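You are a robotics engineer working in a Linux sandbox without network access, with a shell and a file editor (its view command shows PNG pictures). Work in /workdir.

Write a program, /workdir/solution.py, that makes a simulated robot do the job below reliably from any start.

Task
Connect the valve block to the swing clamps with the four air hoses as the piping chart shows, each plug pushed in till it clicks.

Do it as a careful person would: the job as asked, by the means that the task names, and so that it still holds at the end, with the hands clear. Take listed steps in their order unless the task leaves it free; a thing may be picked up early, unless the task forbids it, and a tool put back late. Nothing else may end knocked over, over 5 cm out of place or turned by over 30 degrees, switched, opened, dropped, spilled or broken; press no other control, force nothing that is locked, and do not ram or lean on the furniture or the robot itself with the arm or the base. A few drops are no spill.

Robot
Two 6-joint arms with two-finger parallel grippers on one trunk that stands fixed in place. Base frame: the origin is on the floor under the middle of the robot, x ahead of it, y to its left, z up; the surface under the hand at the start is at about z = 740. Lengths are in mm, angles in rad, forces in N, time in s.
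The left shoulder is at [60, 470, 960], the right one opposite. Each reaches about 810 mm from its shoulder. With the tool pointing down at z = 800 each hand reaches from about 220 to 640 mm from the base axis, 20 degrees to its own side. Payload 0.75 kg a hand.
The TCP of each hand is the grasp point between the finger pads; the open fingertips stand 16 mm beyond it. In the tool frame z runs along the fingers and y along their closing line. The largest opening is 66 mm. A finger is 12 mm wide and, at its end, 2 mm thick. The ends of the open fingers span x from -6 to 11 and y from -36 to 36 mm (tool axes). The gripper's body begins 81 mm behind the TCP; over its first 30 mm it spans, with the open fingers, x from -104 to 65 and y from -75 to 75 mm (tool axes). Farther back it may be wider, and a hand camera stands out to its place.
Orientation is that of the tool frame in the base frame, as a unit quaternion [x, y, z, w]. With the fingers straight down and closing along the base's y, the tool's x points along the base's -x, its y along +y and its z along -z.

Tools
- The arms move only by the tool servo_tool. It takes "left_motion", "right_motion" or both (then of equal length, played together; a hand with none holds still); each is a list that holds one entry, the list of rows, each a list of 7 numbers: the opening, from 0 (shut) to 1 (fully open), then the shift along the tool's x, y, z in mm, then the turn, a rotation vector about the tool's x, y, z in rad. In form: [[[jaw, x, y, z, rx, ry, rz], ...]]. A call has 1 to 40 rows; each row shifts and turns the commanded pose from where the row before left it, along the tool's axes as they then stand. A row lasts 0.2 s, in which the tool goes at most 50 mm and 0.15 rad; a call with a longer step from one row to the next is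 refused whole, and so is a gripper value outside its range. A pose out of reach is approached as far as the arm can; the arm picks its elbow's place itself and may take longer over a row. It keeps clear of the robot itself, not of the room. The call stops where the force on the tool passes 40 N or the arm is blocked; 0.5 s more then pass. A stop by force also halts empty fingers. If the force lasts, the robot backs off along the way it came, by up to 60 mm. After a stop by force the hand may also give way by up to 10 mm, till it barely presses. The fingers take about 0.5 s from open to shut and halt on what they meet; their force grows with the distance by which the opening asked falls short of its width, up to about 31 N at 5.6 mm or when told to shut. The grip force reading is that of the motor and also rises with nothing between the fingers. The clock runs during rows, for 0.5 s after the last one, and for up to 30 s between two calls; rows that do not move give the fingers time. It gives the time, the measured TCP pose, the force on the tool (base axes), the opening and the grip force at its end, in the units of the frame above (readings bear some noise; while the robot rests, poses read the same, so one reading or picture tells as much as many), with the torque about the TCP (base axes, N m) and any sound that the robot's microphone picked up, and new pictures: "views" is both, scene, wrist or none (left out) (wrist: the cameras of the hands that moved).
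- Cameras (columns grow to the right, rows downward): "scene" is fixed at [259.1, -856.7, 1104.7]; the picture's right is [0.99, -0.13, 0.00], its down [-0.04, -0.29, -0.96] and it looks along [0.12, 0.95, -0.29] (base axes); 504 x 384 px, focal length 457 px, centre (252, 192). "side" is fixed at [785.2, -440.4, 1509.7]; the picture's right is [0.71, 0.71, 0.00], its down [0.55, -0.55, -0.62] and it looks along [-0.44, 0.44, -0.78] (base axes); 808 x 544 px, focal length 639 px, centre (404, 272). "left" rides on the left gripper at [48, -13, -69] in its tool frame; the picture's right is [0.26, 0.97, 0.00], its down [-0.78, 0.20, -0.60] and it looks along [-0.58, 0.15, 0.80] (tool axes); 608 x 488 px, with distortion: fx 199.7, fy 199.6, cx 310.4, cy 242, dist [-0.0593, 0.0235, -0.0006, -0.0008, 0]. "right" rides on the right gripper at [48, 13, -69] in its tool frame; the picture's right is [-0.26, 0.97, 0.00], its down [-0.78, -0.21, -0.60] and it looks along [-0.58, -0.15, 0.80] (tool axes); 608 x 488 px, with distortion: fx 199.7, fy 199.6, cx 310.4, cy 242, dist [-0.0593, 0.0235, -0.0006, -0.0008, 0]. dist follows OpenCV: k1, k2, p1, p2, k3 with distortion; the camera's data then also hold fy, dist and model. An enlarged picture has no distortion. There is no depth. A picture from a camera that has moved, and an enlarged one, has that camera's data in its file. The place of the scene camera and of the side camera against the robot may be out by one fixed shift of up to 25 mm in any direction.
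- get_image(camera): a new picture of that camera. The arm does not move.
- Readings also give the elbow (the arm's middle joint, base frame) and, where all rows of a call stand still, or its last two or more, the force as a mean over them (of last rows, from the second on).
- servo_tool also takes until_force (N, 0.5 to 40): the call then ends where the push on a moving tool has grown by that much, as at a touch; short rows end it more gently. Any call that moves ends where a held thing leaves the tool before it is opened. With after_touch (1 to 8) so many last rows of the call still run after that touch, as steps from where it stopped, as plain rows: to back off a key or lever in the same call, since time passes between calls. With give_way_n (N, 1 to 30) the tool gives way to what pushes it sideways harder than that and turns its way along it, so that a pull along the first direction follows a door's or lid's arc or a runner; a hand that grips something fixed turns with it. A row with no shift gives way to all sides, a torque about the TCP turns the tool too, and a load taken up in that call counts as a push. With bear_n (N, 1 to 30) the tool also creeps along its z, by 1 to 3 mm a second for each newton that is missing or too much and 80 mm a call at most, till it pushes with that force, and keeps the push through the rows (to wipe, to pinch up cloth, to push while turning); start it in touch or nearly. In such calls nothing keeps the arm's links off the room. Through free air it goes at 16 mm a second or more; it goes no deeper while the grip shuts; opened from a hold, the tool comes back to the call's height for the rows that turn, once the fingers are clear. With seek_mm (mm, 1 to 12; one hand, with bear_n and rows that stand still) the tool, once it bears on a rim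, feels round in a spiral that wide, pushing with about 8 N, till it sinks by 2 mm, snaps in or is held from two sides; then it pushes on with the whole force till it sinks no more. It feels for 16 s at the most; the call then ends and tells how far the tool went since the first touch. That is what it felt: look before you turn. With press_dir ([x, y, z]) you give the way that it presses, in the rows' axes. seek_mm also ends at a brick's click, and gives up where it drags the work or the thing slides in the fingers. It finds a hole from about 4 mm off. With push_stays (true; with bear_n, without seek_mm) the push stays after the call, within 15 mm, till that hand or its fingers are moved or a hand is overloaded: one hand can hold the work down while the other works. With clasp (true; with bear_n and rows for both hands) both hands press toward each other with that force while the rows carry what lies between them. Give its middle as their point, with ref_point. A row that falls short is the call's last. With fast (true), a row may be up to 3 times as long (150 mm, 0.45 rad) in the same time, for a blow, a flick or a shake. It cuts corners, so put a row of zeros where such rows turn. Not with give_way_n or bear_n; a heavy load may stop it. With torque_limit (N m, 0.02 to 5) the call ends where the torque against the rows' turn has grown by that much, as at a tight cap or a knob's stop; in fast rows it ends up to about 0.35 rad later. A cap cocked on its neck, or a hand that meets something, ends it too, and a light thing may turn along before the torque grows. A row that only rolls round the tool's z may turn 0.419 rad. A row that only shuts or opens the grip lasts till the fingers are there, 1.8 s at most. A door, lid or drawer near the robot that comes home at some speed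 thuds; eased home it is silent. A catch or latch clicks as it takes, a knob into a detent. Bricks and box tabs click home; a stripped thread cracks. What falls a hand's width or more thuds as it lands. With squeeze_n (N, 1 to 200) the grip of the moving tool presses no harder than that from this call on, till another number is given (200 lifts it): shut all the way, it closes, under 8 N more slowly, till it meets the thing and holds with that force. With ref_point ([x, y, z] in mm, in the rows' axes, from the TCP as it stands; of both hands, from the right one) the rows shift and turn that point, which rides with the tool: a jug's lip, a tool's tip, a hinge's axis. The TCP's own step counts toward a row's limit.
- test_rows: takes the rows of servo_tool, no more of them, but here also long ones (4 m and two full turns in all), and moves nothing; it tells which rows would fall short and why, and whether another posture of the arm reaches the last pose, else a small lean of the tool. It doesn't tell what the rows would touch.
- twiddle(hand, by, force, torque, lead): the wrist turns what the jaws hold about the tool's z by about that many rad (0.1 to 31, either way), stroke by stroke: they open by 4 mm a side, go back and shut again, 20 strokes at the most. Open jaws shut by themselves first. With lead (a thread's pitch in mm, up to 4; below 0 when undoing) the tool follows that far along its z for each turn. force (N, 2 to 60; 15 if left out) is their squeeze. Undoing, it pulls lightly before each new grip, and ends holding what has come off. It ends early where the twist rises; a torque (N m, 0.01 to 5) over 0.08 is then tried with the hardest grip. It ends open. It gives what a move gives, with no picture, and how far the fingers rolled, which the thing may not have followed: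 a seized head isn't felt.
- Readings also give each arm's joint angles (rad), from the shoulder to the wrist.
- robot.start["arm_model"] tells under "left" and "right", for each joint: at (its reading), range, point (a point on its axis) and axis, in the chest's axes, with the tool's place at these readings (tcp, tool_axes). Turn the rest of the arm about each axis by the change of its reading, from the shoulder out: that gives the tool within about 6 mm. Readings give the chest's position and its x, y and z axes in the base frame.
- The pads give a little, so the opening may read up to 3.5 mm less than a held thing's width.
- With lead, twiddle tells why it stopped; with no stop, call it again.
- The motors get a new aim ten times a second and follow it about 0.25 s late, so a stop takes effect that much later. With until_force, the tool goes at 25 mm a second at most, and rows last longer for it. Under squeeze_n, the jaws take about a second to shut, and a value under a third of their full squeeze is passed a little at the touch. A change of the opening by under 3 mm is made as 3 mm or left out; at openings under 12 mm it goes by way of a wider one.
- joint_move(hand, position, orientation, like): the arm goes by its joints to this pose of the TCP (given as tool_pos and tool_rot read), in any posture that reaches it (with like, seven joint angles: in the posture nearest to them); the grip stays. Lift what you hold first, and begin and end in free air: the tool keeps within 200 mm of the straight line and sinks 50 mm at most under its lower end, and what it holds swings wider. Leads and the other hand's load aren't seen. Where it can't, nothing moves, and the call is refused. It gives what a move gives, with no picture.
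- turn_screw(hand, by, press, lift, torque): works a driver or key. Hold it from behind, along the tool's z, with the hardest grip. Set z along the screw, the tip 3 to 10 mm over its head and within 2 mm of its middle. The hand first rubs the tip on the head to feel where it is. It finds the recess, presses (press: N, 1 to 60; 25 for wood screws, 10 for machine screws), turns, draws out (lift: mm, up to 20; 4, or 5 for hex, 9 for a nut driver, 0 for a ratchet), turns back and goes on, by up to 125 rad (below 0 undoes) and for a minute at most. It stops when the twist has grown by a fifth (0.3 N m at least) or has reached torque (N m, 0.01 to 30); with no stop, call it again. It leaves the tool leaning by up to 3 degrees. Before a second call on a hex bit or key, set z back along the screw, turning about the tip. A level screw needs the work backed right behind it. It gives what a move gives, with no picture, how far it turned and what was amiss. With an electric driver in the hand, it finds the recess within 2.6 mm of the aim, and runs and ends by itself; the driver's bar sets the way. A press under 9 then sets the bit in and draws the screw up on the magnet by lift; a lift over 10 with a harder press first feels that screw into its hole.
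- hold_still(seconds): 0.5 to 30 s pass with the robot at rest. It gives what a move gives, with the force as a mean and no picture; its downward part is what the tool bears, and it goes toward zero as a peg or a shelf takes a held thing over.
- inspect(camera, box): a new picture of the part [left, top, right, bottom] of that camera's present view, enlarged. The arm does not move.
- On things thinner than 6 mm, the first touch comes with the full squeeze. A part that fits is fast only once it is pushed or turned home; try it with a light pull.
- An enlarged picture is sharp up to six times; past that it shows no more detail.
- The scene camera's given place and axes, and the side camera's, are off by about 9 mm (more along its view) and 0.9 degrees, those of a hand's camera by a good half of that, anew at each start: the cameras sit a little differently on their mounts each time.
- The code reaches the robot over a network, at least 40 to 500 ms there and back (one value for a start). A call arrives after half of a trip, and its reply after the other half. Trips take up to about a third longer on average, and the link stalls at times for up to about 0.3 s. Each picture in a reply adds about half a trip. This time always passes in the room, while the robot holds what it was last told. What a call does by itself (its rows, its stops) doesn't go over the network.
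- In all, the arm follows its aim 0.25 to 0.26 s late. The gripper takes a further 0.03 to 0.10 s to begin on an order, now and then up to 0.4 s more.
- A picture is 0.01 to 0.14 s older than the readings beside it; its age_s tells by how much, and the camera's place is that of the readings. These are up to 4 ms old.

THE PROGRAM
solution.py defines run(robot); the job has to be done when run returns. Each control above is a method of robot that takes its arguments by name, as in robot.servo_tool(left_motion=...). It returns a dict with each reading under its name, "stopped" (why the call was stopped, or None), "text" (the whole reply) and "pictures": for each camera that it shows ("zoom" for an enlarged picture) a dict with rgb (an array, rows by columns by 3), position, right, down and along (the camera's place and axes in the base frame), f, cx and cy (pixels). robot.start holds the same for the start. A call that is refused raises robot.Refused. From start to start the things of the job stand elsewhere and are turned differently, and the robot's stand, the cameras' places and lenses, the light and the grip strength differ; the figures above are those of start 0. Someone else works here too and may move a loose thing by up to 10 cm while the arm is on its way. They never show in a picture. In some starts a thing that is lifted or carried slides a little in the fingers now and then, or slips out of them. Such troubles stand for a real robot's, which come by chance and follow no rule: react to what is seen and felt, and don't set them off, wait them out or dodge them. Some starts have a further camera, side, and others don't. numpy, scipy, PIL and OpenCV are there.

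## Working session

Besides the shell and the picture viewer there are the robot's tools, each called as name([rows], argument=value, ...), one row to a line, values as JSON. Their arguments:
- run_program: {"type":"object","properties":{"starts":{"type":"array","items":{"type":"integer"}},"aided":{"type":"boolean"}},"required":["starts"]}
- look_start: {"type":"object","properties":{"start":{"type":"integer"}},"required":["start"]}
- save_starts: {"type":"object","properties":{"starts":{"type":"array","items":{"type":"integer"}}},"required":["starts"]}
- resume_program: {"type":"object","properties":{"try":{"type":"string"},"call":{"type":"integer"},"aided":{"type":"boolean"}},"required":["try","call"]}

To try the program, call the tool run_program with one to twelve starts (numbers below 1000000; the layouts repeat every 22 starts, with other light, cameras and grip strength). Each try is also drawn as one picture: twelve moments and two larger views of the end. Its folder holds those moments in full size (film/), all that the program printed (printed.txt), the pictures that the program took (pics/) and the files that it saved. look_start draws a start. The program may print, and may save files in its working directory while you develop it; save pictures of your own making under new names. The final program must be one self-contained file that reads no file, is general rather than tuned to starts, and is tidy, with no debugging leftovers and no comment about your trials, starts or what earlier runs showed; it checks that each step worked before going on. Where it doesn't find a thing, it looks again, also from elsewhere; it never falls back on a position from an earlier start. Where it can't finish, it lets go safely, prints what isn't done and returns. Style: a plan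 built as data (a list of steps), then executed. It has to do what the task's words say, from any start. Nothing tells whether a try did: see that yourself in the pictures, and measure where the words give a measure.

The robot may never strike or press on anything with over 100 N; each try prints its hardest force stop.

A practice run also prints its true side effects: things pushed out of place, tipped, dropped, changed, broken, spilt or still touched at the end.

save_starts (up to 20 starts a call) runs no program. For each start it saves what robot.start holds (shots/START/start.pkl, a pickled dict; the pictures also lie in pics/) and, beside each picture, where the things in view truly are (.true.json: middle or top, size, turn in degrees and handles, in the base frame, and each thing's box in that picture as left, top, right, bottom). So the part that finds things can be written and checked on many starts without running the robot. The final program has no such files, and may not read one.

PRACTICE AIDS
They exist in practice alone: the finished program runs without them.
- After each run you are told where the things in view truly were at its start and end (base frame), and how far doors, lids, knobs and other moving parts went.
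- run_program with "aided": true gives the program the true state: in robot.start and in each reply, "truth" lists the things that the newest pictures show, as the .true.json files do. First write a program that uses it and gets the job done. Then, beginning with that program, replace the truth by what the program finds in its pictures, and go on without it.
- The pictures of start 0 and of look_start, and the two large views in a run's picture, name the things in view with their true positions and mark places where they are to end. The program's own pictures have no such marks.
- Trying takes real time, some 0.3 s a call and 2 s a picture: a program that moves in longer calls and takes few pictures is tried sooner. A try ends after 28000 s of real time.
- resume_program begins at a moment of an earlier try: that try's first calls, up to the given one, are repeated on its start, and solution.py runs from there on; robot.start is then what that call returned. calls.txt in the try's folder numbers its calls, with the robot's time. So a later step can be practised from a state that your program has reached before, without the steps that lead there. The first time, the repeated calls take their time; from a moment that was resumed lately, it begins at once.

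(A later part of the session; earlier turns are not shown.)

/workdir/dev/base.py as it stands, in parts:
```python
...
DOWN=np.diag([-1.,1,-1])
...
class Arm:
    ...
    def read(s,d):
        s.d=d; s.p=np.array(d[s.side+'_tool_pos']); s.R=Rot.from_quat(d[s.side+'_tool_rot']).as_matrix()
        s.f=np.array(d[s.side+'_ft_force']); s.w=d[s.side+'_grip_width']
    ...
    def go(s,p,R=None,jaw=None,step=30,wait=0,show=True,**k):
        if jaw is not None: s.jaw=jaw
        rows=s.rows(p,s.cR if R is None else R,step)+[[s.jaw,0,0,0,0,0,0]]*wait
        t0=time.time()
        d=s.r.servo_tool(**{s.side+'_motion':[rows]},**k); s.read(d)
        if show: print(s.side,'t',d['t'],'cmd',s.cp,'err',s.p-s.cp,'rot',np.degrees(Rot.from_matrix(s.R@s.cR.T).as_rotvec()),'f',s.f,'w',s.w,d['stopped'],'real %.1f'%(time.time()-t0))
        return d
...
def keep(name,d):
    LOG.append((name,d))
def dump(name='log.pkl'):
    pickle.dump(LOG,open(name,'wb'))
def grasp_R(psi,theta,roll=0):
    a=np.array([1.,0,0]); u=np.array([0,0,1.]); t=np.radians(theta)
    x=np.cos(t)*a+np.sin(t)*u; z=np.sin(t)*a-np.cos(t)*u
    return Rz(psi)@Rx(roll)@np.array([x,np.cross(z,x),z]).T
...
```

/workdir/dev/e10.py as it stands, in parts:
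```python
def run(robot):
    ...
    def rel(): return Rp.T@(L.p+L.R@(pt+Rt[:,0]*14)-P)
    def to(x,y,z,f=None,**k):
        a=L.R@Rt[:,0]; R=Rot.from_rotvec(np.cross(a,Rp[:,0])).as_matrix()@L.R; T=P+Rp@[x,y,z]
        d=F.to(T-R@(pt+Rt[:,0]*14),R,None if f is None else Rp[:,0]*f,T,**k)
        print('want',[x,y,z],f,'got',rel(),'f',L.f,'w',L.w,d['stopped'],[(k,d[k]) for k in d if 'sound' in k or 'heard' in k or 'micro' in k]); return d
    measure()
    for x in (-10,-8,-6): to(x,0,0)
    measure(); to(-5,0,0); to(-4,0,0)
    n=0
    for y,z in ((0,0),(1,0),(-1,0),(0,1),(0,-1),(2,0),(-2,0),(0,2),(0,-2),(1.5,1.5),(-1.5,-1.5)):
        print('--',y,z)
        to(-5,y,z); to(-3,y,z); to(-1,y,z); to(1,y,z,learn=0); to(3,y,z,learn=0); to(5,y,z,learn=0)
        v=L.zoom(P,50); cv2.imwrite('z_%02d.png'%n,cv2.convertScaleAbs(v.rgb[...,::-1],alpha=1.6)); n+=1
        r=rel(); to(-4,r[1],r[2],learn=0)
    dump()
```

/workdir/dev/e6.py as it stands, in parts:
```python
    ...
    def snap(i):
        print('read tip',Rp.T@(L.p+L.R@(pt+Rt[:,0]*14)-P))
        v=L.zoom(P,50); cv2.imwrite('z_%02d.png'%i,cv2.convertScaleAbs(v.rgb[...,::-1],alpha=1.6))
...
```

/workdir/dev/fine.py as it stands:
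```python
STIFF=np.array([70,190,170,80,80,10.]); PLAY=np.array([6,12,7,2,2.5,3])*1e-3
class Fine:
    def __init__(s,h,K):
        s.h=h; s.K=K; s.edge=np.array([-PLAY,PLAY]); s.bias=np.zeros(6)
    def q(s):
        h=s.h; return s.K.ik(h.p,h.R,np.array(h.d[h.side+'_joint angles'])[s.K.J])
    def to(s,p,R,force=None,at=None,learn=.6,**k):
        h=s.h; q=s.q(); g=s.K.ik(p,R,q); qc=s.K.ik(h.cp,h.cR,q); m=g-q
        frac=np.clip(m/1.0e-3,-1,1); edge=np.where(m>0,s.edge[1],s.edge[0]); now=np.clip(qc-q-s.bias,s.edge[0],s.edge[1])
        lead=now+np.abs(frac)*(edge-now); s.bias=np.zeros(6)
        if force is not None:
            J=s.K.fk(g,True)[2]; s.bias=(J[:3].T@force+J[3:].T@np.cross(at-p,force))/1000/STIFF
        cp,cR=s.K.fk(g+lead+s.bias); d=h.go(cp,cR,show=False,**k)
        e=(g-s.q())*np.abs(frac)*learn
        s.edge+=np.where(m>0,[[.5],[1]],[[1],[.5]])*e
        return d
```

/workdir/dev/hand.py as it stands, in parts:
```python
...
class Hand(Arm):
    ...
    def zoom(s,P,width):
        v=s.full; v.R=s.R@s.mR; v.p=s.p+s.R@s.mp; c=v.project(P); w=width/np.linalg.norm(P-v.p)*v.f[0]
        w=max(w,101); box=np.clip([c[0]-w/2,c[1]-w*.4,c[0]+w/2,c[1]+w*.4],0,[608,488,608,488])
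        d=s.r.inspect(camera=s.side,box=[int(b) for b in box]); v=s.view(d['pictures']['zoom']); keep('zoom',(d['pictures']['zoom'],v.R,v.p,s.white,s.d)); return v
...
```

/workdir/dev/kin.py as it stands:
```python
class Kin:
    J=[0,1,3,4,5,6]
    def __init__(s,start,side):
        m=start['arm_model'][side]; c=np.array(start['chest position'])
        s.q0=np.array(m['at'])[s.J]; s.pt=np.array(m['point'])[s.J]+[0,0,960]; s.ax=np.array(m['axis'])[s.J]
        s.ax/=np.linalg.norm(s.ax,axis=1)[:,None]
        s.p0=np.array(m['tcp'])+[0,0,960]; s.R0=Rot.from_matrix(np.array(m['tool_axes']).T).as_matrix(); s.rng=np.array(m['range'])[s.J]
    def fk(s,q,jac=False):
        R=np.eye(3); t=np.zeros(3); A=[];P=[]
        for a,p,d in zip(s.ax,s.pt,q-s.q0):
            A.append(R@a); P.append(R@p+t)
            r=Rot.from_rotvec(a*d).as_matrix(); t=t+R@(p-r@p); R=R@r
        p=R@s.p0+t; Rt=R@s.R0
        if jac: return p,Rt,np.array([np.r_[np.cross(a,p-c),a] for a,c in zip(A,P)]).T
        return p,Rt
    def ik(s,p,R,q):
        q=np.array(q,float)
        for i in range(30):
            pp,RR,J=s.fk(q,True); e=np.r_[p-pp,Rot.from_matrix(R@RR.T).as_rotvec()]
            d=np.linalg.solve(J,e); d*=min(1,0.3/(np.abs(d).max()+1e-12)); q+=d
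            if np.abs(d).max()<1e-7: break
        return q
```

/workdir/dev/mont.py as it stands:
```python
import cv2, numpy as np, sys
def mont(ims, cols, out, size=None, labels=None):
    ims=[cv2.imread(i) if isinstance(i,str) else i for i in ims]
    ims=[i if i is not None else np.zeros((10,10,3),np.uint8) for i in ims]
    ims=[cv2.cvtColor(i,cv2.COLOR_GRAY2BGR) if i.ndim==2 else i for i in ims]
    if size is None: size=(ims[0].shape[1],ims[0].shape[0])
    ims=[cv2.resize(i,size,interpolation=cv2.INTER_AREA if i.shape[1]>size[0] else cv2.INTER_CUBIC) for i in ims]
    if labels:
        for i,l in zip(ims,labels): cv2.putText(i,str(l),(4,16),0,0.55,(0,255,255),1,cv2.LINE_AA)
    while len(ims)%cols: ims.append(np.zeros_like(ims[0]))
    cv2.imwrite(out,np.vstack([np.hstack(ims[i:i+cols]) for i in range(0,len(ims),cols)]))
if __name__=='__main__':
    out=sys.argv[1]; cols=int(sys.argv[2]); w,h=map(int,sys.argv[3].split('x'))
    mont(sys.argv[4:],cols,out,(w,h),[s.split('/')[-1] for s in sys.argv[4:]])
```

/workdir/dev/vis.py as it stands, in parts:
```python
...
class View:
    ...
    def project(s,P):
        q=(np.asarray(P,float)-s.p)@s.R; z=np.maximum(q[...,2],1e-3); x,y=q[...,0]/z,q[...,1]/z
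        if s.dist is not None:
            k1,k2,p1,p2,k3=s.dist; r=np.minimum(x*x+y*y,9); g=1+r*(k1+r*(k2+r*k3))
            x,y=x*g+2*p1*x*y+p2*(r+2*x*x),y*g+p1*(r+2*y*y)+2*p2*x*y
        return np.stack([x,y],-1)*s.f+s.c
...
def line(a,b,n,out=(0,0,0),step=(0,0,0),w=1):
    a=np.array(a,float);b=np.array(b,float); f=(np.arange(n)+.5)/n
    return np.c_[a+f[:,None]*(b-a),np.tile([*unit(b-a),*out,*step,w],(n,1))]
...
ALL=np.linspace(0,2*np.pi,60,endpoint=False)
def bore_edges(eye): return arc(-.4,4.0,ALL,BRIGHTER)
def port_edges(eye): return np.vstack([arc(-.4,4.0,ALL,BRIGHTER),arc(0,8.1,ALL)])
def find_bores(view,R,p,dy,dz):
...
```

```bash
cd /workdir; D=runs/014_start0; cat $D/printed.txt | grep -v '^held\|^\[(' | sed 's/None \[\]//; s/np.float64//g' | cut -c1-110; python3 dev/mont.py v/a.png 4 456x366 $D/z_*.png
```

```text
port [492.15  98.03 782.52] [-0.    0.07 -0.04] 0.8959346761306127 [0.16 0.06 0.36]
TIP rel [-10.78  -1.56   4.24] axis [-3.23  1.02]
want [-10, 0, 0] None got [-10.15   1.13  -1.17] f [-4.4  6.4  1.7] w 14.4 
want [-8, 0, 0] None got [-7.21  1.21 -0.34] f [-5.2  6.8  1.3] w 14.4 
want [-6, 0, 0] None got [-5.28  0.29 -0.75] f [-4.6  5.7  1.6] w 14.4 
port [491.94  96.96 782.63] [ 0.   -0.09 -0.05] 0.8752784023682276 [0.14 0.07 0.35]
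TIP rel [-4.98  1.27 -0.85] axis [ 0.15 -0.37]
want [-5, 0, 0] None got [-4.    0.2  -0.58] f [-3.5  4.9  2.4] w 14.4 
want [-4, 0, 0] None got [-5.11 -0.03 -0.71] f [-3.2  6.   1.1] w 14.4 
-- 0 0
want [-5, 0, 0] None got [-5.37 -0.51 -0.52] f [-3.5  5.5  0.1] w 14.4 
want [-3, 0, 0] None got [-3.98  0.18 -1.58] f [-5.6  5.8  2. ] w 14.4 
want [-1, 0, 0] None got [-0.54 -0.11 -0.07] f [-5.5  7.   2.3] w 14.4 
want [1, 0, 0] None got [ 0.2  -0.67  0.26] f [-5.5  6.3  1.3] w 14.3 
want [3, 0, 0] None got [ 1.47 -1.26 -0.99] f [-7.   7.1  3.1] w 14.3 
want [5, 0, 0] None got [ 1.41 -2.   -1.17] f [-5.9  5.6  0.8] w 14.3 
want [-4, (-1.9977761156462428), (-1.1653528014935348)] None got [-6.01 -1.57 -3.03] f [ 5.8 -7.  -3.7] w 14.3
-- 1 0
want [-5, 1, 0] None got [-5.39  1.73 -0.01] f [ 4.2 -5.9 -3.3] w 14.3 
want [-3, 1, 0] None got [-4.29  1.39  1.35] f [-6.2  6.6  1.3] w 14.3 
want [-1, 1, 0] None got [0.47 0.01 0.48] f [-2.5  2.6  1.4] w 14.3 
want [1, 1, 0] None got [ 0.81  0.6  -1.91] f [-1.7  2.2  2.8] w 14.3 
want [3, 1, 0] None got [ 1.54  1.55 -1.58] f [-5.2  6.1  2.6] w 14.3 
want [5, 1, 0] None got [ 1.94  0.37 -3.12] f [-6.2  6.   0.6] w 14.3 
want [-4, (0.3713313268250981), (-3.1201050431531865)] None got [-4.24  0.01 -6.75] f [ 5.3 -7.  -3.1] w 14.3 
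-- -1 0
want [-5, -1, 0] None got [-5.89  0.76 -5.77] f [-0.1  0.7 -3.9] w 14.3 
want [-3, -1, 0] None got [-4.42 -0.17 -2.64] f [-1.4  1.  -4.3] w 14.3 
want [-1, -1, 0] None got [-0.3   0.35 -0.14] f [-4.3  6.3  1.4] w 14.3 
want [1, -1, 0] None got [ 1.3  -0.84  1.46] f [-5.8  6.3  0.6] w 14.3 
want [3, -1, 0] None got [ 1.23 -2.56  0.51] f [-7.2  7.   2. ] w 14.3 
want [5, -1, 0] None got [ 1.24 -3.79 -0.97] f [-9.7  7.5  1.5] w 14.3 
want [-4, (-3.7934400694168757), (-0.9653078372458356)] None got [-3.29 -4.62 -0.57] f [ 5.3 -7.4 -4.5] w 14.3
-- 0 1
want [-5, 0, 1] None got [-4.61 -2.19  3.03] f [ 4.2 -6.6 -3.4] w 14.3 
want [-3, 0, 1] None got [-2.63  0.41  2.53] f [-5.2  7.   1.9] w 14.3 
want [-1, 0, 1] None got [-1.11 -0.16  0.76] f [-5.1  6.1  2. ] w 14.3 
want [1, 0, 1] None got [0.45 0.12 0.31] f [-4.2  5.3  2.3] w 14.3 
want [3, 0, 1] None got [ 1.2  -1.19  0.54] f [-5.8  6.9  1.7] w 14.3 
want [5, 0, 1] None got [ 1.21 -1.46 -0.26] f [-8.7  6.2  3.3] w 14.3 
want [-4, (-1.4565318935349558), (-0.257970807457626)] None got [-2.23 -2.61 -1.1 ] f [ 5.7 -7.5 -4.2] w 14.3 
-- 0 -1
want [-5, 0, -1] None got [-4.21 -1.29 -1.57] f [ 6.3 -6.7 -3.9] w 14.3 
want [-3, 0, -1] None got [-4.03 -1.46 -1.16] f [ 5.3 -6.9 -4.4] w 14.3 
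want [-1, 0, -1] None got [-0.68 -0.6   0.04] f [-4.7  6.7  0.9] w 14.3 
want [1, 0, -1] None got [ 0.38  0.28 -0.32] f [-5.6  6.1  1.5] w 14.3 
want [3, 0, -1] None got [ 1.26 -1.38 -0.69] f [-7.2  6.6  1.3] w 14.3 
want [5, 0, -1] None got [ 1.47 -1.54 -1.28] f [-7.7  6.6  2.6] w 14.3 
want [-4, (-1.5448146761842503), (-1.275010027857484)] None got [-4.29 -1.65 -1.73] f [ 7.  -5.9 -4. ] w 14.3 
-- 2 0
want [-5, 2, 0] None got [-6.94  2.1  -0.64] f [ 3.9 -4.8 -4.2] w 14.3 
want [-3, 2, 0] None got [-3.43  3.47  1.01] f [-5.7  5.9  1.8] w 14.3 
want [-1, 2, 0] None got [-1.69  1.61  0.39] f [-4.3  6.3  2. ] w 14.3 
want [1, 2, 0] None got [ 1.11  1.36 -0.07] f [-4.3  5.5  2.8] w 14.3 
want [3, 2, 0] None got [ 1.57  1.72 -0.22] f [-7.6  7.5  1.7] w 14.3 
want [5, 2, 0] None got [ 1.44  1.11 -1.49] f [-10.8   7.7   3. ] w 14.3 
want [-4, (1.1117668794395967), (-1.488091487497699)] None got [-3.01 -0.88  0.01] f [ 6.9 -7.  -3.3] w 14.3 
-- -2 0
want [-5, -2, 0] None got [-4.58 -3.25  2.51] f [-4.4  6.4  1.5] w 14.3 
want [-3, -2, 0] None got [-1.96 -3.2  -0.32] f [-2.2  2.3  2. ] w 14.3 
want [-1, -2, 0] None got [-1.53 -0.46 -0.99] f [ 0.4 -0.3 -4.2] w 14.3 
want [1, -2, 0] None got [-0.26 -0.3   0.21] f [-4.9  6.3  2.1] w 14.3 
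want [3, -2, 0] None got [ 1.   -0.75 -0.33] f [-6.1  7.1  1.7] w 14.3 
want [5, -2, 0] None got [ 0.91 -1.57 -2.36] f [-6.1  9.   1.2] w 14.3 
want [-4, (-1.5709491139174347), (-2.3630820830334875)] None got [-3.74 -1.38 -2.56] f [ 6.1 -6.9 -3.8] w 14.3
-- 0 2
want [-5, 0, 2] None got [-4.35 -1.49  2.76] f [ 6.  -7.1 -4.1] w 14.3 
want [-3, 0, 2] None got [-3.19  0.86  2.16] f [-1.9  1.4 -0.1] w 14.3 
want [-1, 0, 2] None got [-0.19  0.76  1.96] f [-5.3  6.6  1.9] w 14.3 
want [1, 0, 2] None got [ 1.14 -0.42  1.1 ] f [-7.   6.6  3.1] w 14.3 
want [3, 0, 2] None got [ 0.96 -0.5   1.46] f [-6.5  6.5 -0.1] w 14.3 
want [5, 0, 2] None got [ 1.06 -1.19 -0.23] f [-8.8  7.3  2.8] w 14.3 
want [-4, (-1.1909255361924822), (-0.22826230443984025)] None got [-2.68 -0.27 -0.9 ] f [ 5.5 -6.6 -4.6] w 14.
-- 0 -2
want [-5, 0, -2] None got [-4.38  1.81 -1.44] f [ 5.8 -6.9 -4. ] w 14.3 
want [-3, 0, -2] None got [-3.32 -0.11 -3.18] f [-4.8  5.5  1.6] w 14.3 
want [-1, 0, -2] None got [-1.73 -0.86 -1.63] f [-5.4  6.   1.6] w 14.3 
want [1, 0, -2] None got [ 0.56 -0.18 -1.59] f [-2.3  1.9  2. ] w 14.3 
want [3, 0, -2] None got [ 1.21  1.16 -4.03] f [-5.5  5.6  1.9] w 14.3 
want [5, 0, -2] None got [ 2.31 -0.14 -4.27] f [-7.2  6.7  2.3] w 14.3 
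want [-4, (-0.14023316798684657), (-4.269286872253716)] None got [-4.39 -0.67 -4.92] f [ 5.3 -6.4 -3.7] w 14.3
-- 1.5 1.5
want [-5, 1.5, 1.5] None got [-5.68 -0.34  2.41] f [ 4.8 -7.4 -4.6] w 14.3 
want [-3, 1.5, 1.5] None got [-4.5   3.19  1.12] f [-4.3  6.5  2. ] w 14.3 
want [-1, 1.5, 1.5] None got [-1.21  2.83  0.65] f [-5.1  6.6  1.7] w 14.3 
want [1, 1.5, 1.5] None got [0.87 2.64 1.21] f [-4.9  7.6  1.4] w 14.3 
want [3, 1.5, 1.5] None got [1.   2.07 0.35] f [-7.7  7.5  1.4] w 14.3 
want [5, 1.5, 1.5] None got [ 1.1   1.63 -0.15] f [-8.6  7.9  2.5] w 14.3 
want [-4, (1.6260617201665641), (-0.1507983530912283)] None got [-2.22  2.3  -0.26] f [ 5.6 -7.4 -4.3] w 14.3 
-- -1.5 -1.5
want [-5, -1.5, -1.5] None got [-4.4  -0.29 -1.18] f [-5.2  7.4  2. ] w 14.3 
want [-3, -1.5, -1.5] None got [-2.32  0.71 -1.67] f [-5.6  5.6  1. ] w 14.3 
want [-1, -1.5, -1.5] None got [-1.06 -1.1  -1.74] f [-6.5  7.   1.7] w 14.3 
want [1, -1.5, -1.5] None got [ 1.52 -0.5  -3.32] f [-5.4  7.4  1.7] w 14.3 
want [3, -1.5, -1.5] None got [ 1.95 -1.24 -3.8 ] f [-7.7  7.3  1.6] w 14.3 
want [5, -1.5, -1.5] None got [ 3.19 -0.98 -4.54] f [-7.4  8.   2.4] w 14.3 
want [-4, (-0.9813948869492557), (-4.537326206661577)] None got [-3.56 -2.39 -6.47] f [ 6.7 -7.9 -3.3] w 14.3 
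```

View /workdir/v/a.png

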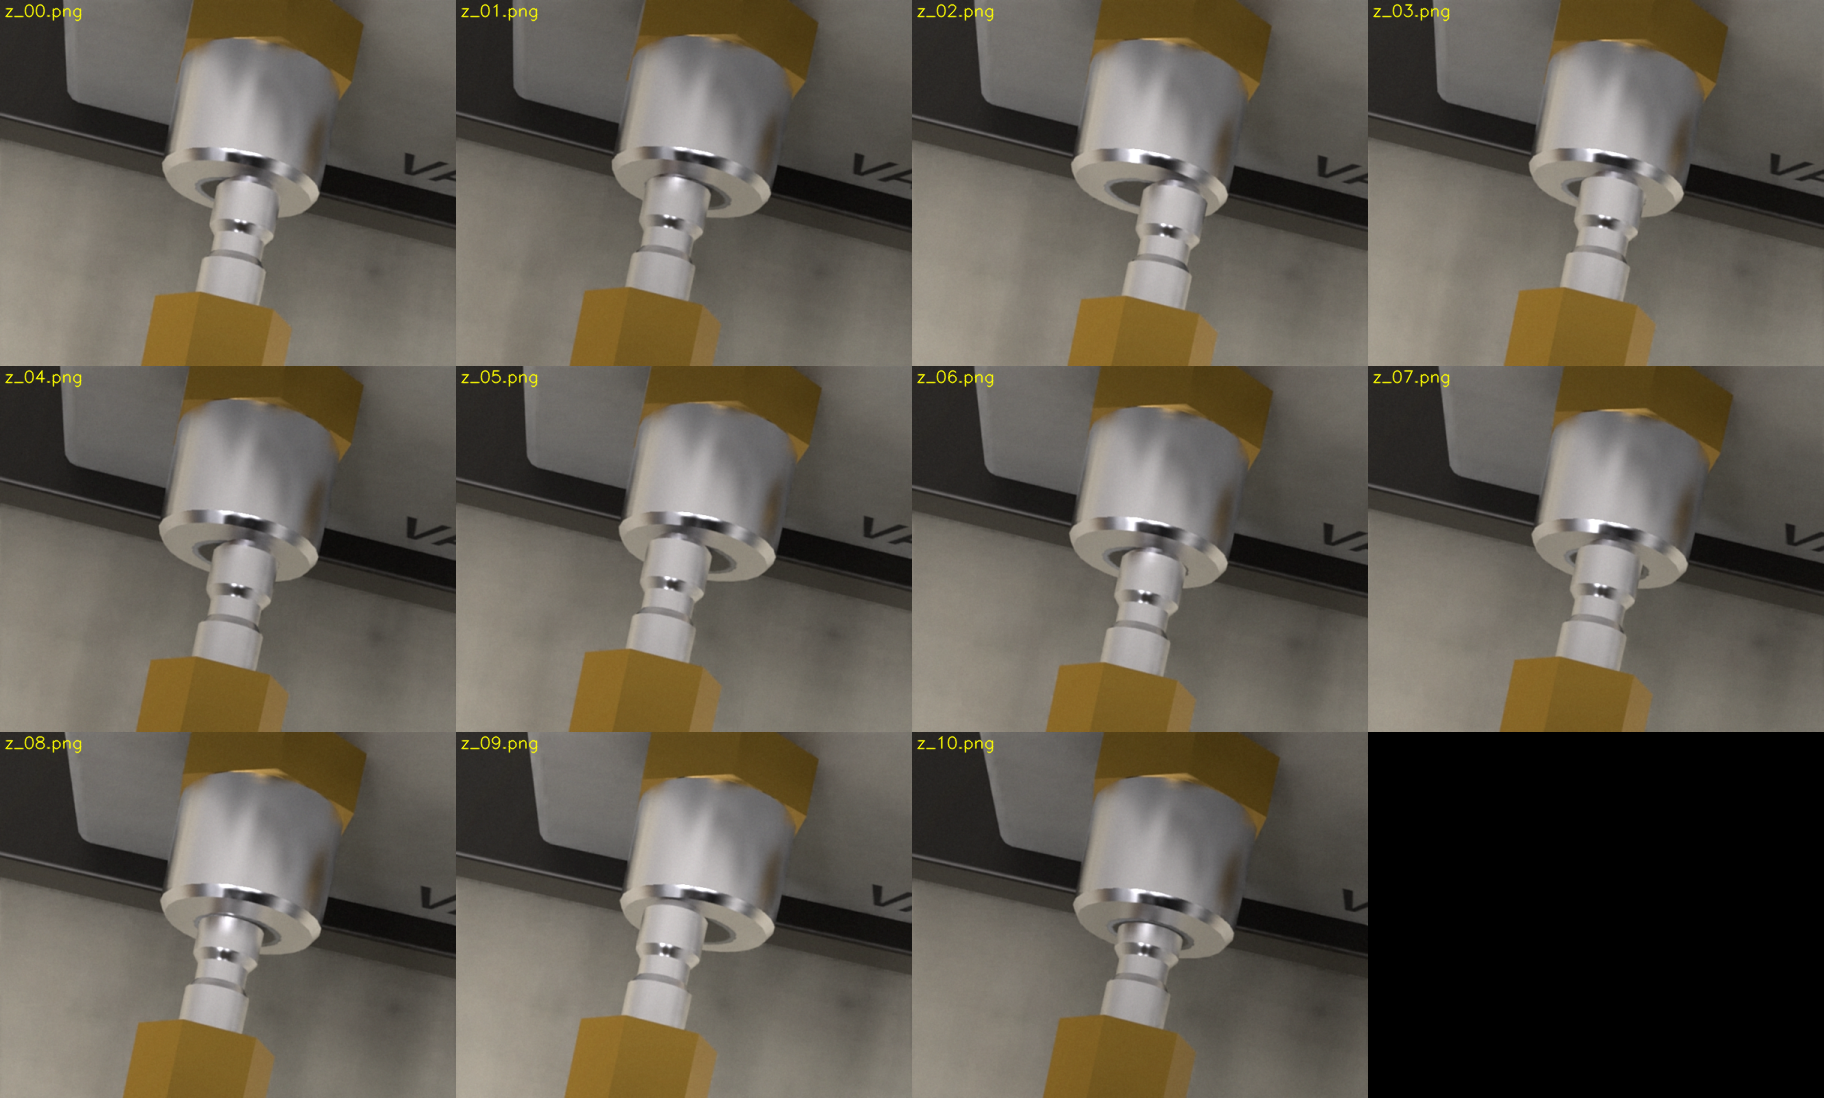

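```bash
cd /workdir; sed -i 's/def bore_edges(eye): return arc(-.4,4.0,ALL,BRIGHTER)/def bore_edges(eye): return arc(-.4,4.2,ALL,BRIGHTER)/; s/arc(-.4,4.0,ALL,BRIGHTER),arc(0,8.1,ALL)/arc(-.4,4.2,ALL,BRIGHTER),arc(0,8.5,ALL)/' dev/vis.py
python3 - <<'EOF'
s=open('/workdir/dev/e10.py').read()
i=s.index('    for y,z in')
s=s[:i].replace("*14","*15").replace("print('want',[x,y,z],f,'got',rel(),'f',L.f,'w',L.w,d['stopped'],[(k,d[k]) for k in d if 'sound' in k or 'heard' in k or 'micro' in k])","print('want',np.array([x,y,z]),f,'got',rel(),'f',L.f,'w',L.w,d['stopped'] or '',[(k,d[k]) for k in d if not k.startswith(('left','right','chest','t','stopped','pict'))] or '')").replace("None if f is None else Rp[:,0]*f,T,**k","None if f is None else Rp[:,0]*f,T,step=1.0,**k")+'''    def snap():
        nonlocal n
        v=L.zoom(P,50); cv2.imwrite('z_%02d.png'%n,cv2.convertScaleAbs(v.rgb[...,::-1],alpha=1.6)); n+=1
    for y,z in ((0,0),(1.5,0),(-1.5,0),(0,1.5),(0,-1.5),(2.5,0),(-2.5,0),(0,2.5),(0,-2.5),(0,0)):
        print('--',y,z)
        to(-5,y,z,learn=.3); to(-3,y,z,learn=.3); to(-1,y,z,learn=.3); to(2,y,z,2,learn=0); to(4,y,z,4,learn=0)
        snap()
        r=rel()
        if n<10: to(-4,r[1],r[2],learn=0)
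    for f in (6,9,12,15,18,22,26,30):
        r=rel(); d=to(r[0]+1,r[1],r[2],f,learn=0)
        if f in (12,22,30): snap()
        if d['stopped']: break
    print(d['text'])
    dump()
'''
open('/workdir/dev/e11.py','w').write(s)
EOF
cat dev/base.py dev/kin.py dev/vis.py dev/hand.py dev/fine.py dev/e11.py > solution.py
```

```text
(no output)
```

resume_program(try="007_start0", call=20)

```text
start 0: the program ran to its end; ended at 220 s after 86 calls; force stops 0; side effects: air red hose a is still touched; picture: runs/015_start0/film.png
truly, at the start (base frame, mm): red air hose middle [419.0, -2.0, 743.0]; red hose plug middle [458.0, 240.0, 747.0], turned 63.0 degrees; red hose plug middle [381.0, -244.0, 747.0], turned 33.0 degrees; blue air hose middle [336.0, -2.0, 745.0]; blue hose plug middle [371.0, 239.0, 747.0], turned 44.0 degrees; blue hose plug middle [281.0, -242.0, 747.0], turned -95.0 degrees; yellow air hose middle [452.0, -127.0, 744.0]; yellow hose plug middle [410.0, 114.0, 747.0], turned -71.0 degrees; yellow hose plug middle [475.0, -371.0, 747.0], turned 70.0 degrees; green air hose middle [310.0, -125.0, 743.0]; green hose plug middle [306.0, 118.0, 747.0], turned -174.0 degrees; green hose plug middle [317.0, -368.0, 747.0], turned 158.0 degrees
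truly, at the end (base frame, mm): red air hose middle [390.0, -73.0, 754.0]; red hose plug middle [486.0, 85.0, 785.0], turned 84.0 degrees; red hose plug middle [377.0, -309.0, 747.0], turned 165.0 degrees; blue air hose middle [336.0, -2.0, 745.0]; blue hose plug middle [371.0, 239.0, 747.0], turned 44.0 degrees; blue hose plug middle [281.0, -242.0, 747.0], turned -95.0 degrees; yellow air hose middle [411.0, -136.0, 745.0]; yellow hose plug middle [401.0, 104.0, 747.0], turned 52.0 degrees; yellow hose plug middle [476.0, -370.0, 747.0], turned 50.0 degrees; green air hose middle [310.0, -125.0, 743.0]; green hose plug middle [306.0, 118.0, 747.0], turned -174.0 degrees; green hose plug middle [317.0, -368.0, 747.0], turned 158.0 degrees; piping chart middle [749.0, -70.0, 873.0], turned -89.0 degrees; ramp shoe middle [430.0, -710.0, 759.0], turned 90.0 degrees
  
want [4.  0.  2.5] 4 got [ 2.74 -0.53  0.69] f [-7.5  5.1  0.4] w 14.3  
want [-4.   -0.53  0.69] None got [-2.59 -0.32 -1.05] f [ 6.2 -6.7 -4.2] w 14.3  
-- 0 -2.5
want [-5.   0.  -2.5] None got [-4.35 -0.44 -2.48] f [ 6.6 -7.1 -3.8] w 14.3  
want [-3.   0.  -2.5] None got [-3.12 -0.43 -3.07] f [-5.   4.8  2.4] w 14.3  
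want [-1.   0.  -2.5] None got [-1.2   0.45 -2.36] f [-3.4  4.8  2.6] w 14.3  
want [ 2.   0.  -2.5] 2 got [ 0.52  0.39 -4.06] f [-9.1  6.5  3.6] w 14.3  
want [ 4.   0.  -2.5] 4 got [ 0.5  -0.58 -5.11] f [-12.2   7.1   3.2] w 14.3  
want [-4.   -0.58 -5.11] None got [-2.35  0.93 -6.18] f [ 5.9 -7.7 -4.1] w 14.3  
-- 0 0
want [-5  0  0] None got [-3.64  2.04 -0.42] f [ 6.2 -6.6 -5. ] w 14.3  
want [-3  0  0] None got [-4.14  0.62 -0.79] f [-5.2  7.1  2.4] w 14.3  
want [-1  0  0] None got [-0.07  0.77  0.3 ] f [-4.7  6.   1.4] w 14.3  
want [2 0 0] 2 got [ 2.38 -0.23  0.55] f [-6.8  5.5  1.6] w 14.3  
want [4 0 0] 4 got [ 4.56 -0.84  0.47] f [-8.7  2.8  2.9] w 14.3  
want [ 5.56 -0.84  0.47] 6 got [ 5.92 -0.92  0.54] f [-10.9   5.    2.3] w 14.3  
want [ 6.92 -0.92  0.54] 9 got [ 8.48 -1.31  0.46] f [-10.7   1.2   3.2] w 14.3  
want [ 9.48 -1.31  0.46] 12 got [10.12 -1.3   0.53] f [-21.8   8.3   3.7] w 14.3  
want [11.12 -1.3   0.53] 15 got [11.07 -1.5   0.21] f [-20.5   3.    6.2] w 14.3  
want [12.07 -1.5   0.21] 18 got [15.22 -1.73  0.39] f [-16.7  -3.7   3.8] w 14.3  [('heard', 'snap')]
want [16.22 -1.73  0.39] 22 got [16.86 -1.96  0.83] f [-1.7  3.8  1.4] w 14.3 stopped in row 27 (left hand): the arm was blocked; the commanded pose is now the measured one [('stops so far', 1)]
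t: 220.3
left_tool_pos: [471.7, 93.2, 790.3]
left_tool_rot: [0.967, 0.045, 0.252, 0.004]
left_ft_force: [-1.7, 3.8, 1.4]
left_moment: [-0.07, -0.15, 0.01]
left_grip_width: 14.3
left_grip_force: 31.1
left_joint angles: [0.88, 0.752, 0.0, 1.436, -0.621, 0.724, -1.744]
left_elbow: [218.8, 279.0, 1138.0]
right_tool_pos: [298.8, -399.2, 999.8]
right_tool_rot: [0.0, 1.0, 0.006, -0.003]
right_ft_force: [0.9, 1.1, 0.3]
right_moment: [0.01, -0.02, 0.01]
right_grip_width: 66.0
right_grip_force: 0.1
right_joint angles: [0.278, -0.34, 0.0, 2.124, 0.012, 1.36, 0.274]
right_elbow: [18.1, -482.0, 1263.1]
left joints allow a turn about the tool's z of: [1.222, -4.712]
chest position: [0.1, -0.1, 960.0]
chest axes: [[1.0, 0.0, 0.0], [0.0, 1.0, 0.0], [0.0, 0.0, 1.0]]
stops so far: 1
stopped in row 27 (left hand): the arm was blocked; the commanded pose is now the measured one
```

```bash
cd /workdir; D=runs/015_start0; cat $D/printed.txt | grep -v '^held\|^\[(\|^right\|^chest' | sed 's/None //' | cut -c1-140 | head -62; python3 dev/mont.py v/a.png 5 380x305 $D/z_*.png
```

```text
port [494.22  97.41 777.57] [-0.    0.   -0.02] 0.8883123437563578 [0.17 0.07 0.38]
TIP rel [-11.95  -0.8    9.14] axis [-3.25  0.95]
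want [-10   0   0] got [-9.35  1.22 -2.82] f [-4.5  6.4  1.8] w 14.4  
want [-8  0  0] got [-6.49 -0.   -0.1 ] f [ 1.7 -2.6 -3.8] w 14.4  
want [-6  0  0] got [-6.51  0.22 -0.93] f [ 5.8 -7.7 -4.5] w 14.3  
port [494.13  96.55 777.88] [-0.   -0.02 -0.11] 0.8852392618854841 [0.14 0.06 0.33]
TIP rel [-6.35  0.91 -1.25] axis [-0.18 -0.23]
want [-5  0  0] got [-5.43  1.07 -0.42] f [-4.7  5.2  1.6] w 14.3  
want [-4  0  0] got [-4.67 -0.35  0.2 ] f [-5.4  7.   2.1] w 14.3  
-- 0 0
want [-5  0  0] got [-4.43  0.87 -1.19] f [ 2.6 -2.4  0.6] w 14.3  
want [-3  0  0] got [-4.02  1.08 -1.74] f [-4.7  6.4  1.8] w 14.3  
want [-1  0  0] got [-0.09  1.6  -0.91] f [-5.7  5.6  2.4] w 14.3  
want [2 0 0] 2 got [ 0.33  1.03 -1.77] f [-10.1   8.3   2.4] w 14.3  
want [4 0 0] 4 got [ 0.32  0.   -2.63] f [-15.3  10.6   3.8] w 14.3  
want [-4.    0.   -2.63] got [-3.93 -1.78 -2.36] f [ 6.  -5.9 -4.7] w 14.3  
-- 1.5 0
want [-5.   1.5  0. ] got [-6.62  0.55 -1.03] f [ 5.6 -7.2 -4.1] w 14.3  
want [-3.   1.5  0. ] got [-3.3   1.97  0.56] f [-6.2  5.1  2.4] w 14.3  
want [-1.   1.5  0. ] got [-1.41  1.66  1.19] f [-5.8  6.1  1.3] w 14.3  
want [2.  1.5 0. ] 2 got [1.06 0.8  0.57] f [-6.3  4.5  1.4] w 14.3  
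want [4.  1.5 0. ] 4 got [ 3.42 -0.45  0.58] f [-8.4  4.6  2.7] w 14.3  
want [-4.   -0.45  0.58] got [-2.58 -1.07 -0.84] f [ 4.6 -4.4 -4.7] w 14.3  
-- -1.5 0
want [-5.  -1.5  0. ] got [-4.92 -0.22 -1.21] f [ 1.9 -1.6 -2.8] w 14.3  
want [-3.  -1.5  0. ] got [-1.91 -0.04 -0.91] f [-5.   5.5  1.2] w 14.3  
want [-1.  -1.5  0. ] got [-0.69 -2.05 -0.48] f [-5.5  6.9  1.8] w 14.3  
want [ 2.  -1.5  0. ] 2 got [ 1.69 -0.75 -0.15] f [-5.3  3.6  1.5] w 14.3  
want [ 4.  -1.5  0. ] 4 got [ 2.19 -0.69 -0.03] f [-14.4   9.6   6. ] w 14.3  
want [-4.   -0.69 -0.03] got [-2.87 -2.02 -0.45] f [ 6.  -6.3 -4.4] w 14.3  
-- 0 1.5
want [-5.   0.   1.5] got [-4.33 -0.79  0.82] f [ 5.1 -6.7 -4.6] w 14.3  
want [-3.   0.   1.5] got [-4.56  1.14  0.83] f [ 1.8 -2.8 -2.6] w 14.3  
want [-1.   0.   1.5] got [-0.07  1.42  2.08] f [-5.6  6.4  2. ] w 14.3  
want [2.  0.  1.5] 2 got [ 2.31 -0.37  0.41] f [-7.3  6.6  1.1] w 14.3  
want [4.  0.  1.5] 4 got [ 3.58 -0.48  0.55] f [-7.5  3.5 -2.2] w 14.3  
want [-4.   -0.48  0.55] got [-2.22 -2.19  0.32] f [ 5.8 -6.2 -3.8] w 14.3  
-- 0 -1.5
want [-5.   0.  -1.5] got [-3.59 -0.98 -0.82] f [ 6.4 -6.5 -3.3] w 14.3  
want [-3.   0.  -1.5] got [-3.02  1.07 -1.66] f [ 0.2 -1.5 -4.2] w 14.3  
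want [-1.   0.  -1.5] got [-1.6   0.47 -0.51] f [-5.6  6.9  1.5] w 14.3  
want [ 2.   0.  -1.5] 2 got [ 0.19  1.27 -2.25] f [-8.9  6.6  2.9] w 14.3  
want [ 4.   0.  -1.5] 4 got [ 0.42  0.37 -3.4 ] f [-13.2   7.2   2.3] w 14.3  
want [-4.    0.37 -3.4 ] got [-1.28  0.43 -3.25] f [ 5.7 -5.5 -4.1] w 14.3  
-- 2.5 0
want [-5.   2.5  0. ] got [-3.68  0.35 -0.23] f [ 5.7 -6.2 -4.8] w 14.3  
want [-3.   2.5  0. ] got [-2.57  3.26  0.33] f [ 4.5 -7.4 -4.8] w 14.3  
want [-1.   2.5  0. ] got [ 0.03  3.32 -0.56] f [-4.1  5.7  1.6] w 14.3  
want [2.  2.5 0. ] 2 got [ 0.33  2.15 -1.93] f [-10.6   7.    4.1] w 14.3  
want [4.  2.5 0. ] 4 got [ 0.51  1.39 -1.37] f [-12.4   5.7  -1.9] w 14.3  
want [-4.    1.39 -1.37] got [-4.35  0.91 -0.34] f [ 5.2 -5.  -3.5] w 14.3  
-- -2.5 0
want [-5.  -2.5  0. ] got [-4.67 -1.73  1.27] f [-4.2  7.7  1.8] w 14.3  
want [-3.  -2.5  0. ] got [-0.9  -3.13  1.32] f [-1.6  1.2  1. ] w 14.3  
want [-1.  -2.5  0. ] got [-0.35 -1.72  0.3 ] f [-4.2  4.6  1.1] w 14.3  
want [ 2.  -2.5  0. ] 2 got [ 2.95 -0.73  0.52] f [-7.7  6.1  2.2] w 14.3  
want [ 4.  -2.5  0. ] 4 got [ 3.82 -0.73  0.42] f [-9.6  7.4  3.6] w 14.3  
want [-4.   -0.73  0.42] got [-2.46  0.51 -0.2 ] f [ 6.3 -6.3 -4.4] w 14.3  
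-- 0 2.5
want [-5.   0.   2.5] got [-5.27  1.02  1.31] f [ 5.5 -5.9 -4.1] w 14.3  
want [-3.   0.   2.5] got [-2.89  1.18  1.79] f [-5.8  6.8  2.3] w 14.3  
want [-1.   0.   2.5] got [-2.06  1.4   1.62] f [-5.8  6.4  1.9] w 14.3  
```

View /workdir/v/a.png

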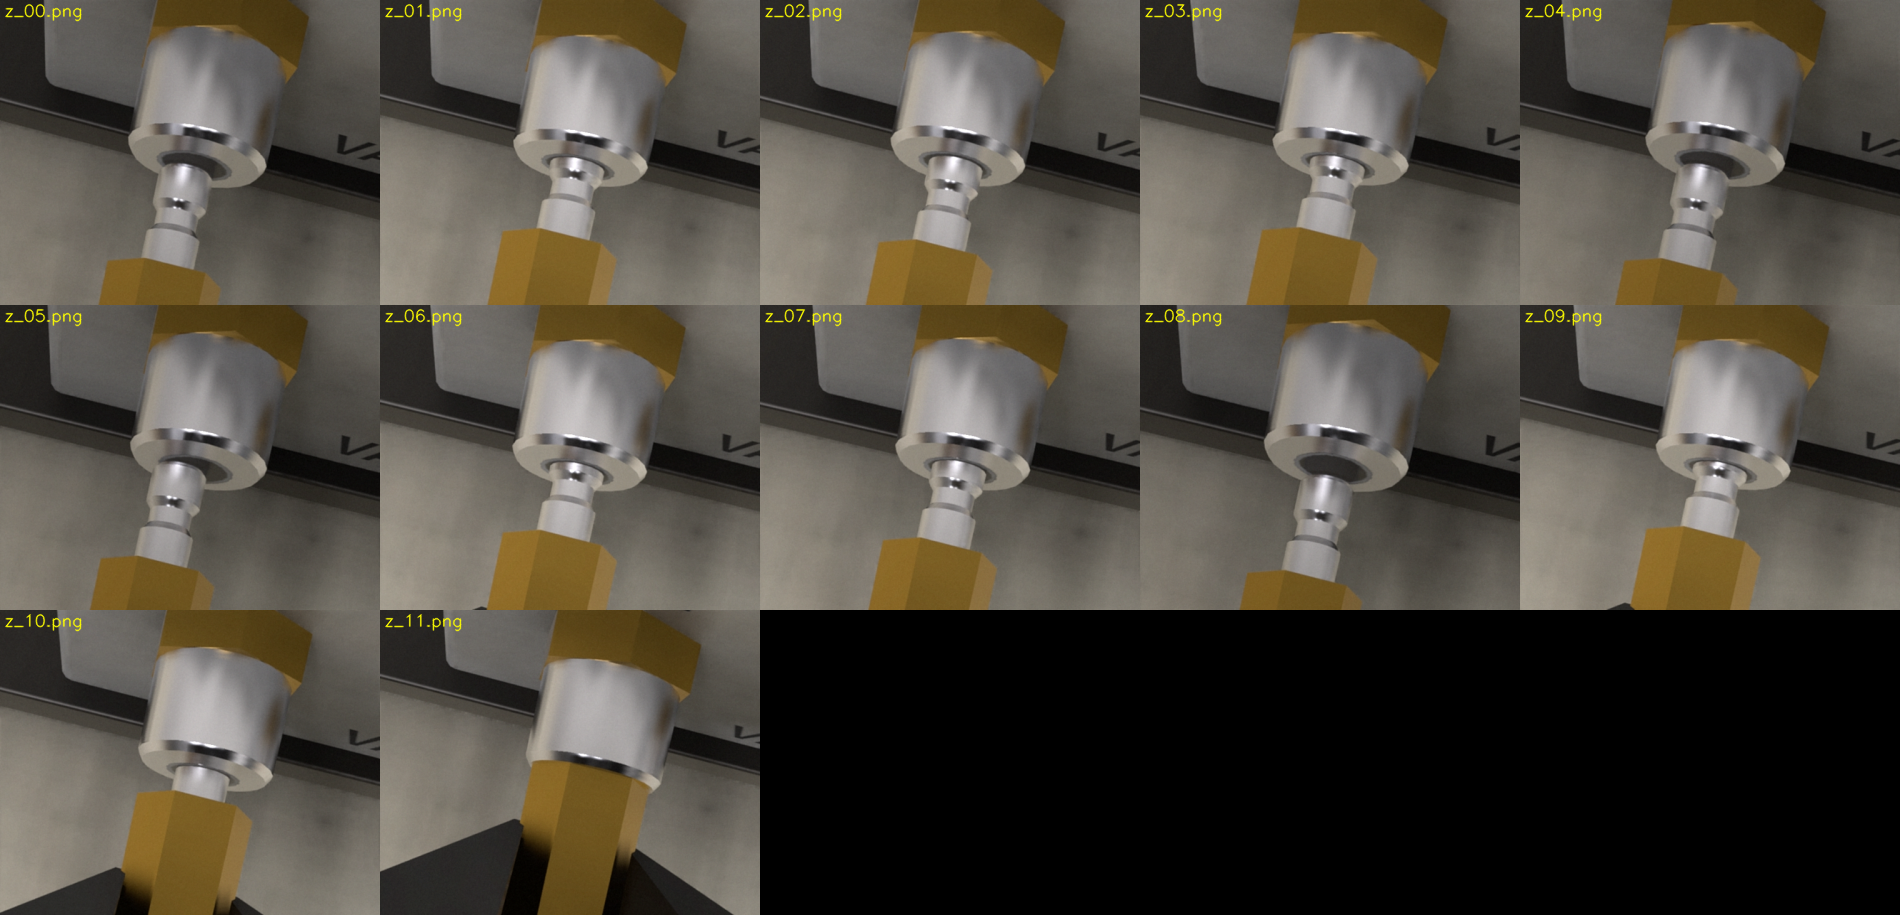

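```bash
cd /workdir; cat > dev/e12.py <<'EOF'
def run(robot):
    a=Arm(robot,'left'); b=Arm(robot,'right')
    a.go([300,350,1050],DOWN)
    def snap(name):
        d=robot.get_image(camera='scene'); v=View(d['pictures']['scene']); c=v.project(b.p-b.R[:,2]*90); w=v.f[0]*420/np.linalg.norm(b.p-v.p)
        box=np.clip([c[0]-w/2,c[1]-w/2,c[0]+w/2,c[1]+w/2],0,[504,384,504,384]); z=robot.inspect(camera='scene',box=[int(x) for x in box])
        keep(name,(z['pictures']['zoom'],b.p.copy(),b.R.copy(),b.w,b.d))
    for psi,th,jaw in ((-180,0,1),(-135,0,1),(-98,0,1),(-98,0,.2),(-8,0,.2),(-8,30,.2),(-90,30,.2),(-90,65,.2)):
        b.go([330,-300,900],grasp_R(psi,th),jaw=jaw,wait=2); snap('%d_%d'%(psi,th))
    dump()
EOF
cat dev/base.py dev/kin.py dev/vis.py dev/e12.py > solution.py
```

```text
(no output)
```

run_program(starts=[0])

```text
start 0: the program ran to its end; ended at 25 s after 25 calls; force stops 0; side effects: none; picture: runs/016_start0/film.png
truly, at the start (base frame, mm): red air hose middle [419.0, -2.0, 743.0]; red hose plug middle [458.0, 240.0, 747.0], turned 63.0 degrees; red hose plug middle [381.0, -244.0, 747.0], turned 33.0 degrees; blue air hose middle [336.0, -2.0, 745.0]; blue hose plug middle [371.0, 239.0, 747.0], turned 44.0 degrees; blue hose plug middle [281.0, -242.0, 747.0], turned -95.0 degrees; yellow air hose middle [452.0, -127.0, 744.0]; yellow hose plug middle [410.0, 114.0, 747.0], turned -71.0 degrees; yellow hose plug middle [475.0, -371.0, 747.0], turned 70.0 degrees; green air hose middle [310.0, -125.0, 743.0]; green hose plug middle [306.0, 118.0, 747.0], turned -174.0 degrees; green hose plug middle [317.0, -368.0, 747.0], turned 158.0 degrees
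truly, at the end (base frame, mm): red air hose middle [419.0, -2.0, 743.0]; red hose plug middle [458.0, 240.0, 747.0], turned 63.0 degrees; red hose plug middle [381.0, -244.0, 747.0], turned 33.0 degrees; blue air hose middle [336.0, -2.0, 745.0]; blue hose plug middle [371.0, 239.0, 747.0], turned 44.0 degrees; blue hose plug middle [281.0, -242.0, 747.0], turned -95.0 degrees; yellow air hose middle [452.0, -127.0, 744.0]; yellow hose plug middle [410.0, 114.0, 747.0], turned -71.0 degrees; yellow hose plug middle [475.0, -371.0, 747.0], turned 70.0 degrees; green air hose middle [310.0, -125.0, 743.0]; green hose plug middle [306.0, 118.0, 747.0], turned -174.0 degrees; green hose plug middle [317.0, -368.0, 747.0], turned 158.0 degrees; ramp shoe middle [430.0, -710.0, 759.0], turned 90.0 degrees
left t 2.6 cmd [ 300.  350. 1050.] err [ 1.8 -3.2  1.4] rot [-0.46 -0.11  0.11] f [ 4.5 -2.9  2. ] w 66.0 None real 2.1
right t 5.2 cmd [ 330. -300.  900.] err [0.2 2.8 5.3] rot [ 0.46 -0.23  0.23] f [-0.4  0.6  2.9] w 66.0 None real 1.9
right t 8.0 cmd [ 330. -300.  900.] err [0.2 2.7 1.9] rot [ 0.55 -0.14  0.03] f [0.5 0.6 1.9] w 66.0 None real 1.7
right t 10.4 cmd [ 330. -300.  900.] err [-0.4  1.9  1.3] rot [ 0.48 -0.03 -0.19] f [1.6 2.  1. ] w 66.0 None real 1.2
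right t 12.1 cmd [ 330. -300.  900.] err [-0.5  1.8  1.2] rot [ 0.4  -0.11 -0.19] f [-1.5  0.5 -0.4] w 13.1 None real 1.1
right t 16.1 cmd [ 330. -300.  900.] err [-0.6  1.9  1.1] rot [0.47 0.08 0.2 ] f [-1.2 -0.6  1.2] w 13.1 None real 3.1
right t 18.4 cmd [ 330. -300.  900.] err [ 2.4 -0.7 -0.2] rot [-0.15  0.27 -0.24] f [ 4.1  3.5 -0.7] w 13.1 None real 1.2
right t 22.0 cmd [ 330. -300.  900.] err [-1.5  1.1  1.7] rot [0.08 0.2  0.45] f [-3.3 -3.5  0.3] w 13.1 None real 2.1
right t 24.6 cmd [ 330. -300.  900.] err [ 0.8 -0.6  1.8] rot [ 0.59  0.18 -0.02] f [-3.9 -4.5  0.9] w 13.1 None real 1.3
```

```bash
cd /workdir; cat > dev/m11.py <<'EOF'
import sys; sys.path.insert(0,'dev')
for f in ('base','kin','vis'): exec(open('dev/%s.py'%f).read())
from mont import mont
ims=[]
for n,(pic,p,R,w,d) in pickle.load(open('runs/016_start0/log.pkl','rb')):
    v=View(pic); im=(255*(v.rgb[...,::-1]/255.)**.5).astype(np.uint8).copy()
    for k,c in enumerate(((0,0,255),(0,255,0),(255,0,0))):
        a,b=v.project([p,p+R[:,k]*50]).astype(int); cv2.line(im,tuple(a),tuple(b),c,1)
    ims.append(im)
mont(ims,4,'v/a.png',(480,480))
EOF
python3 dev/m11.py
```

```text
(no output)
```

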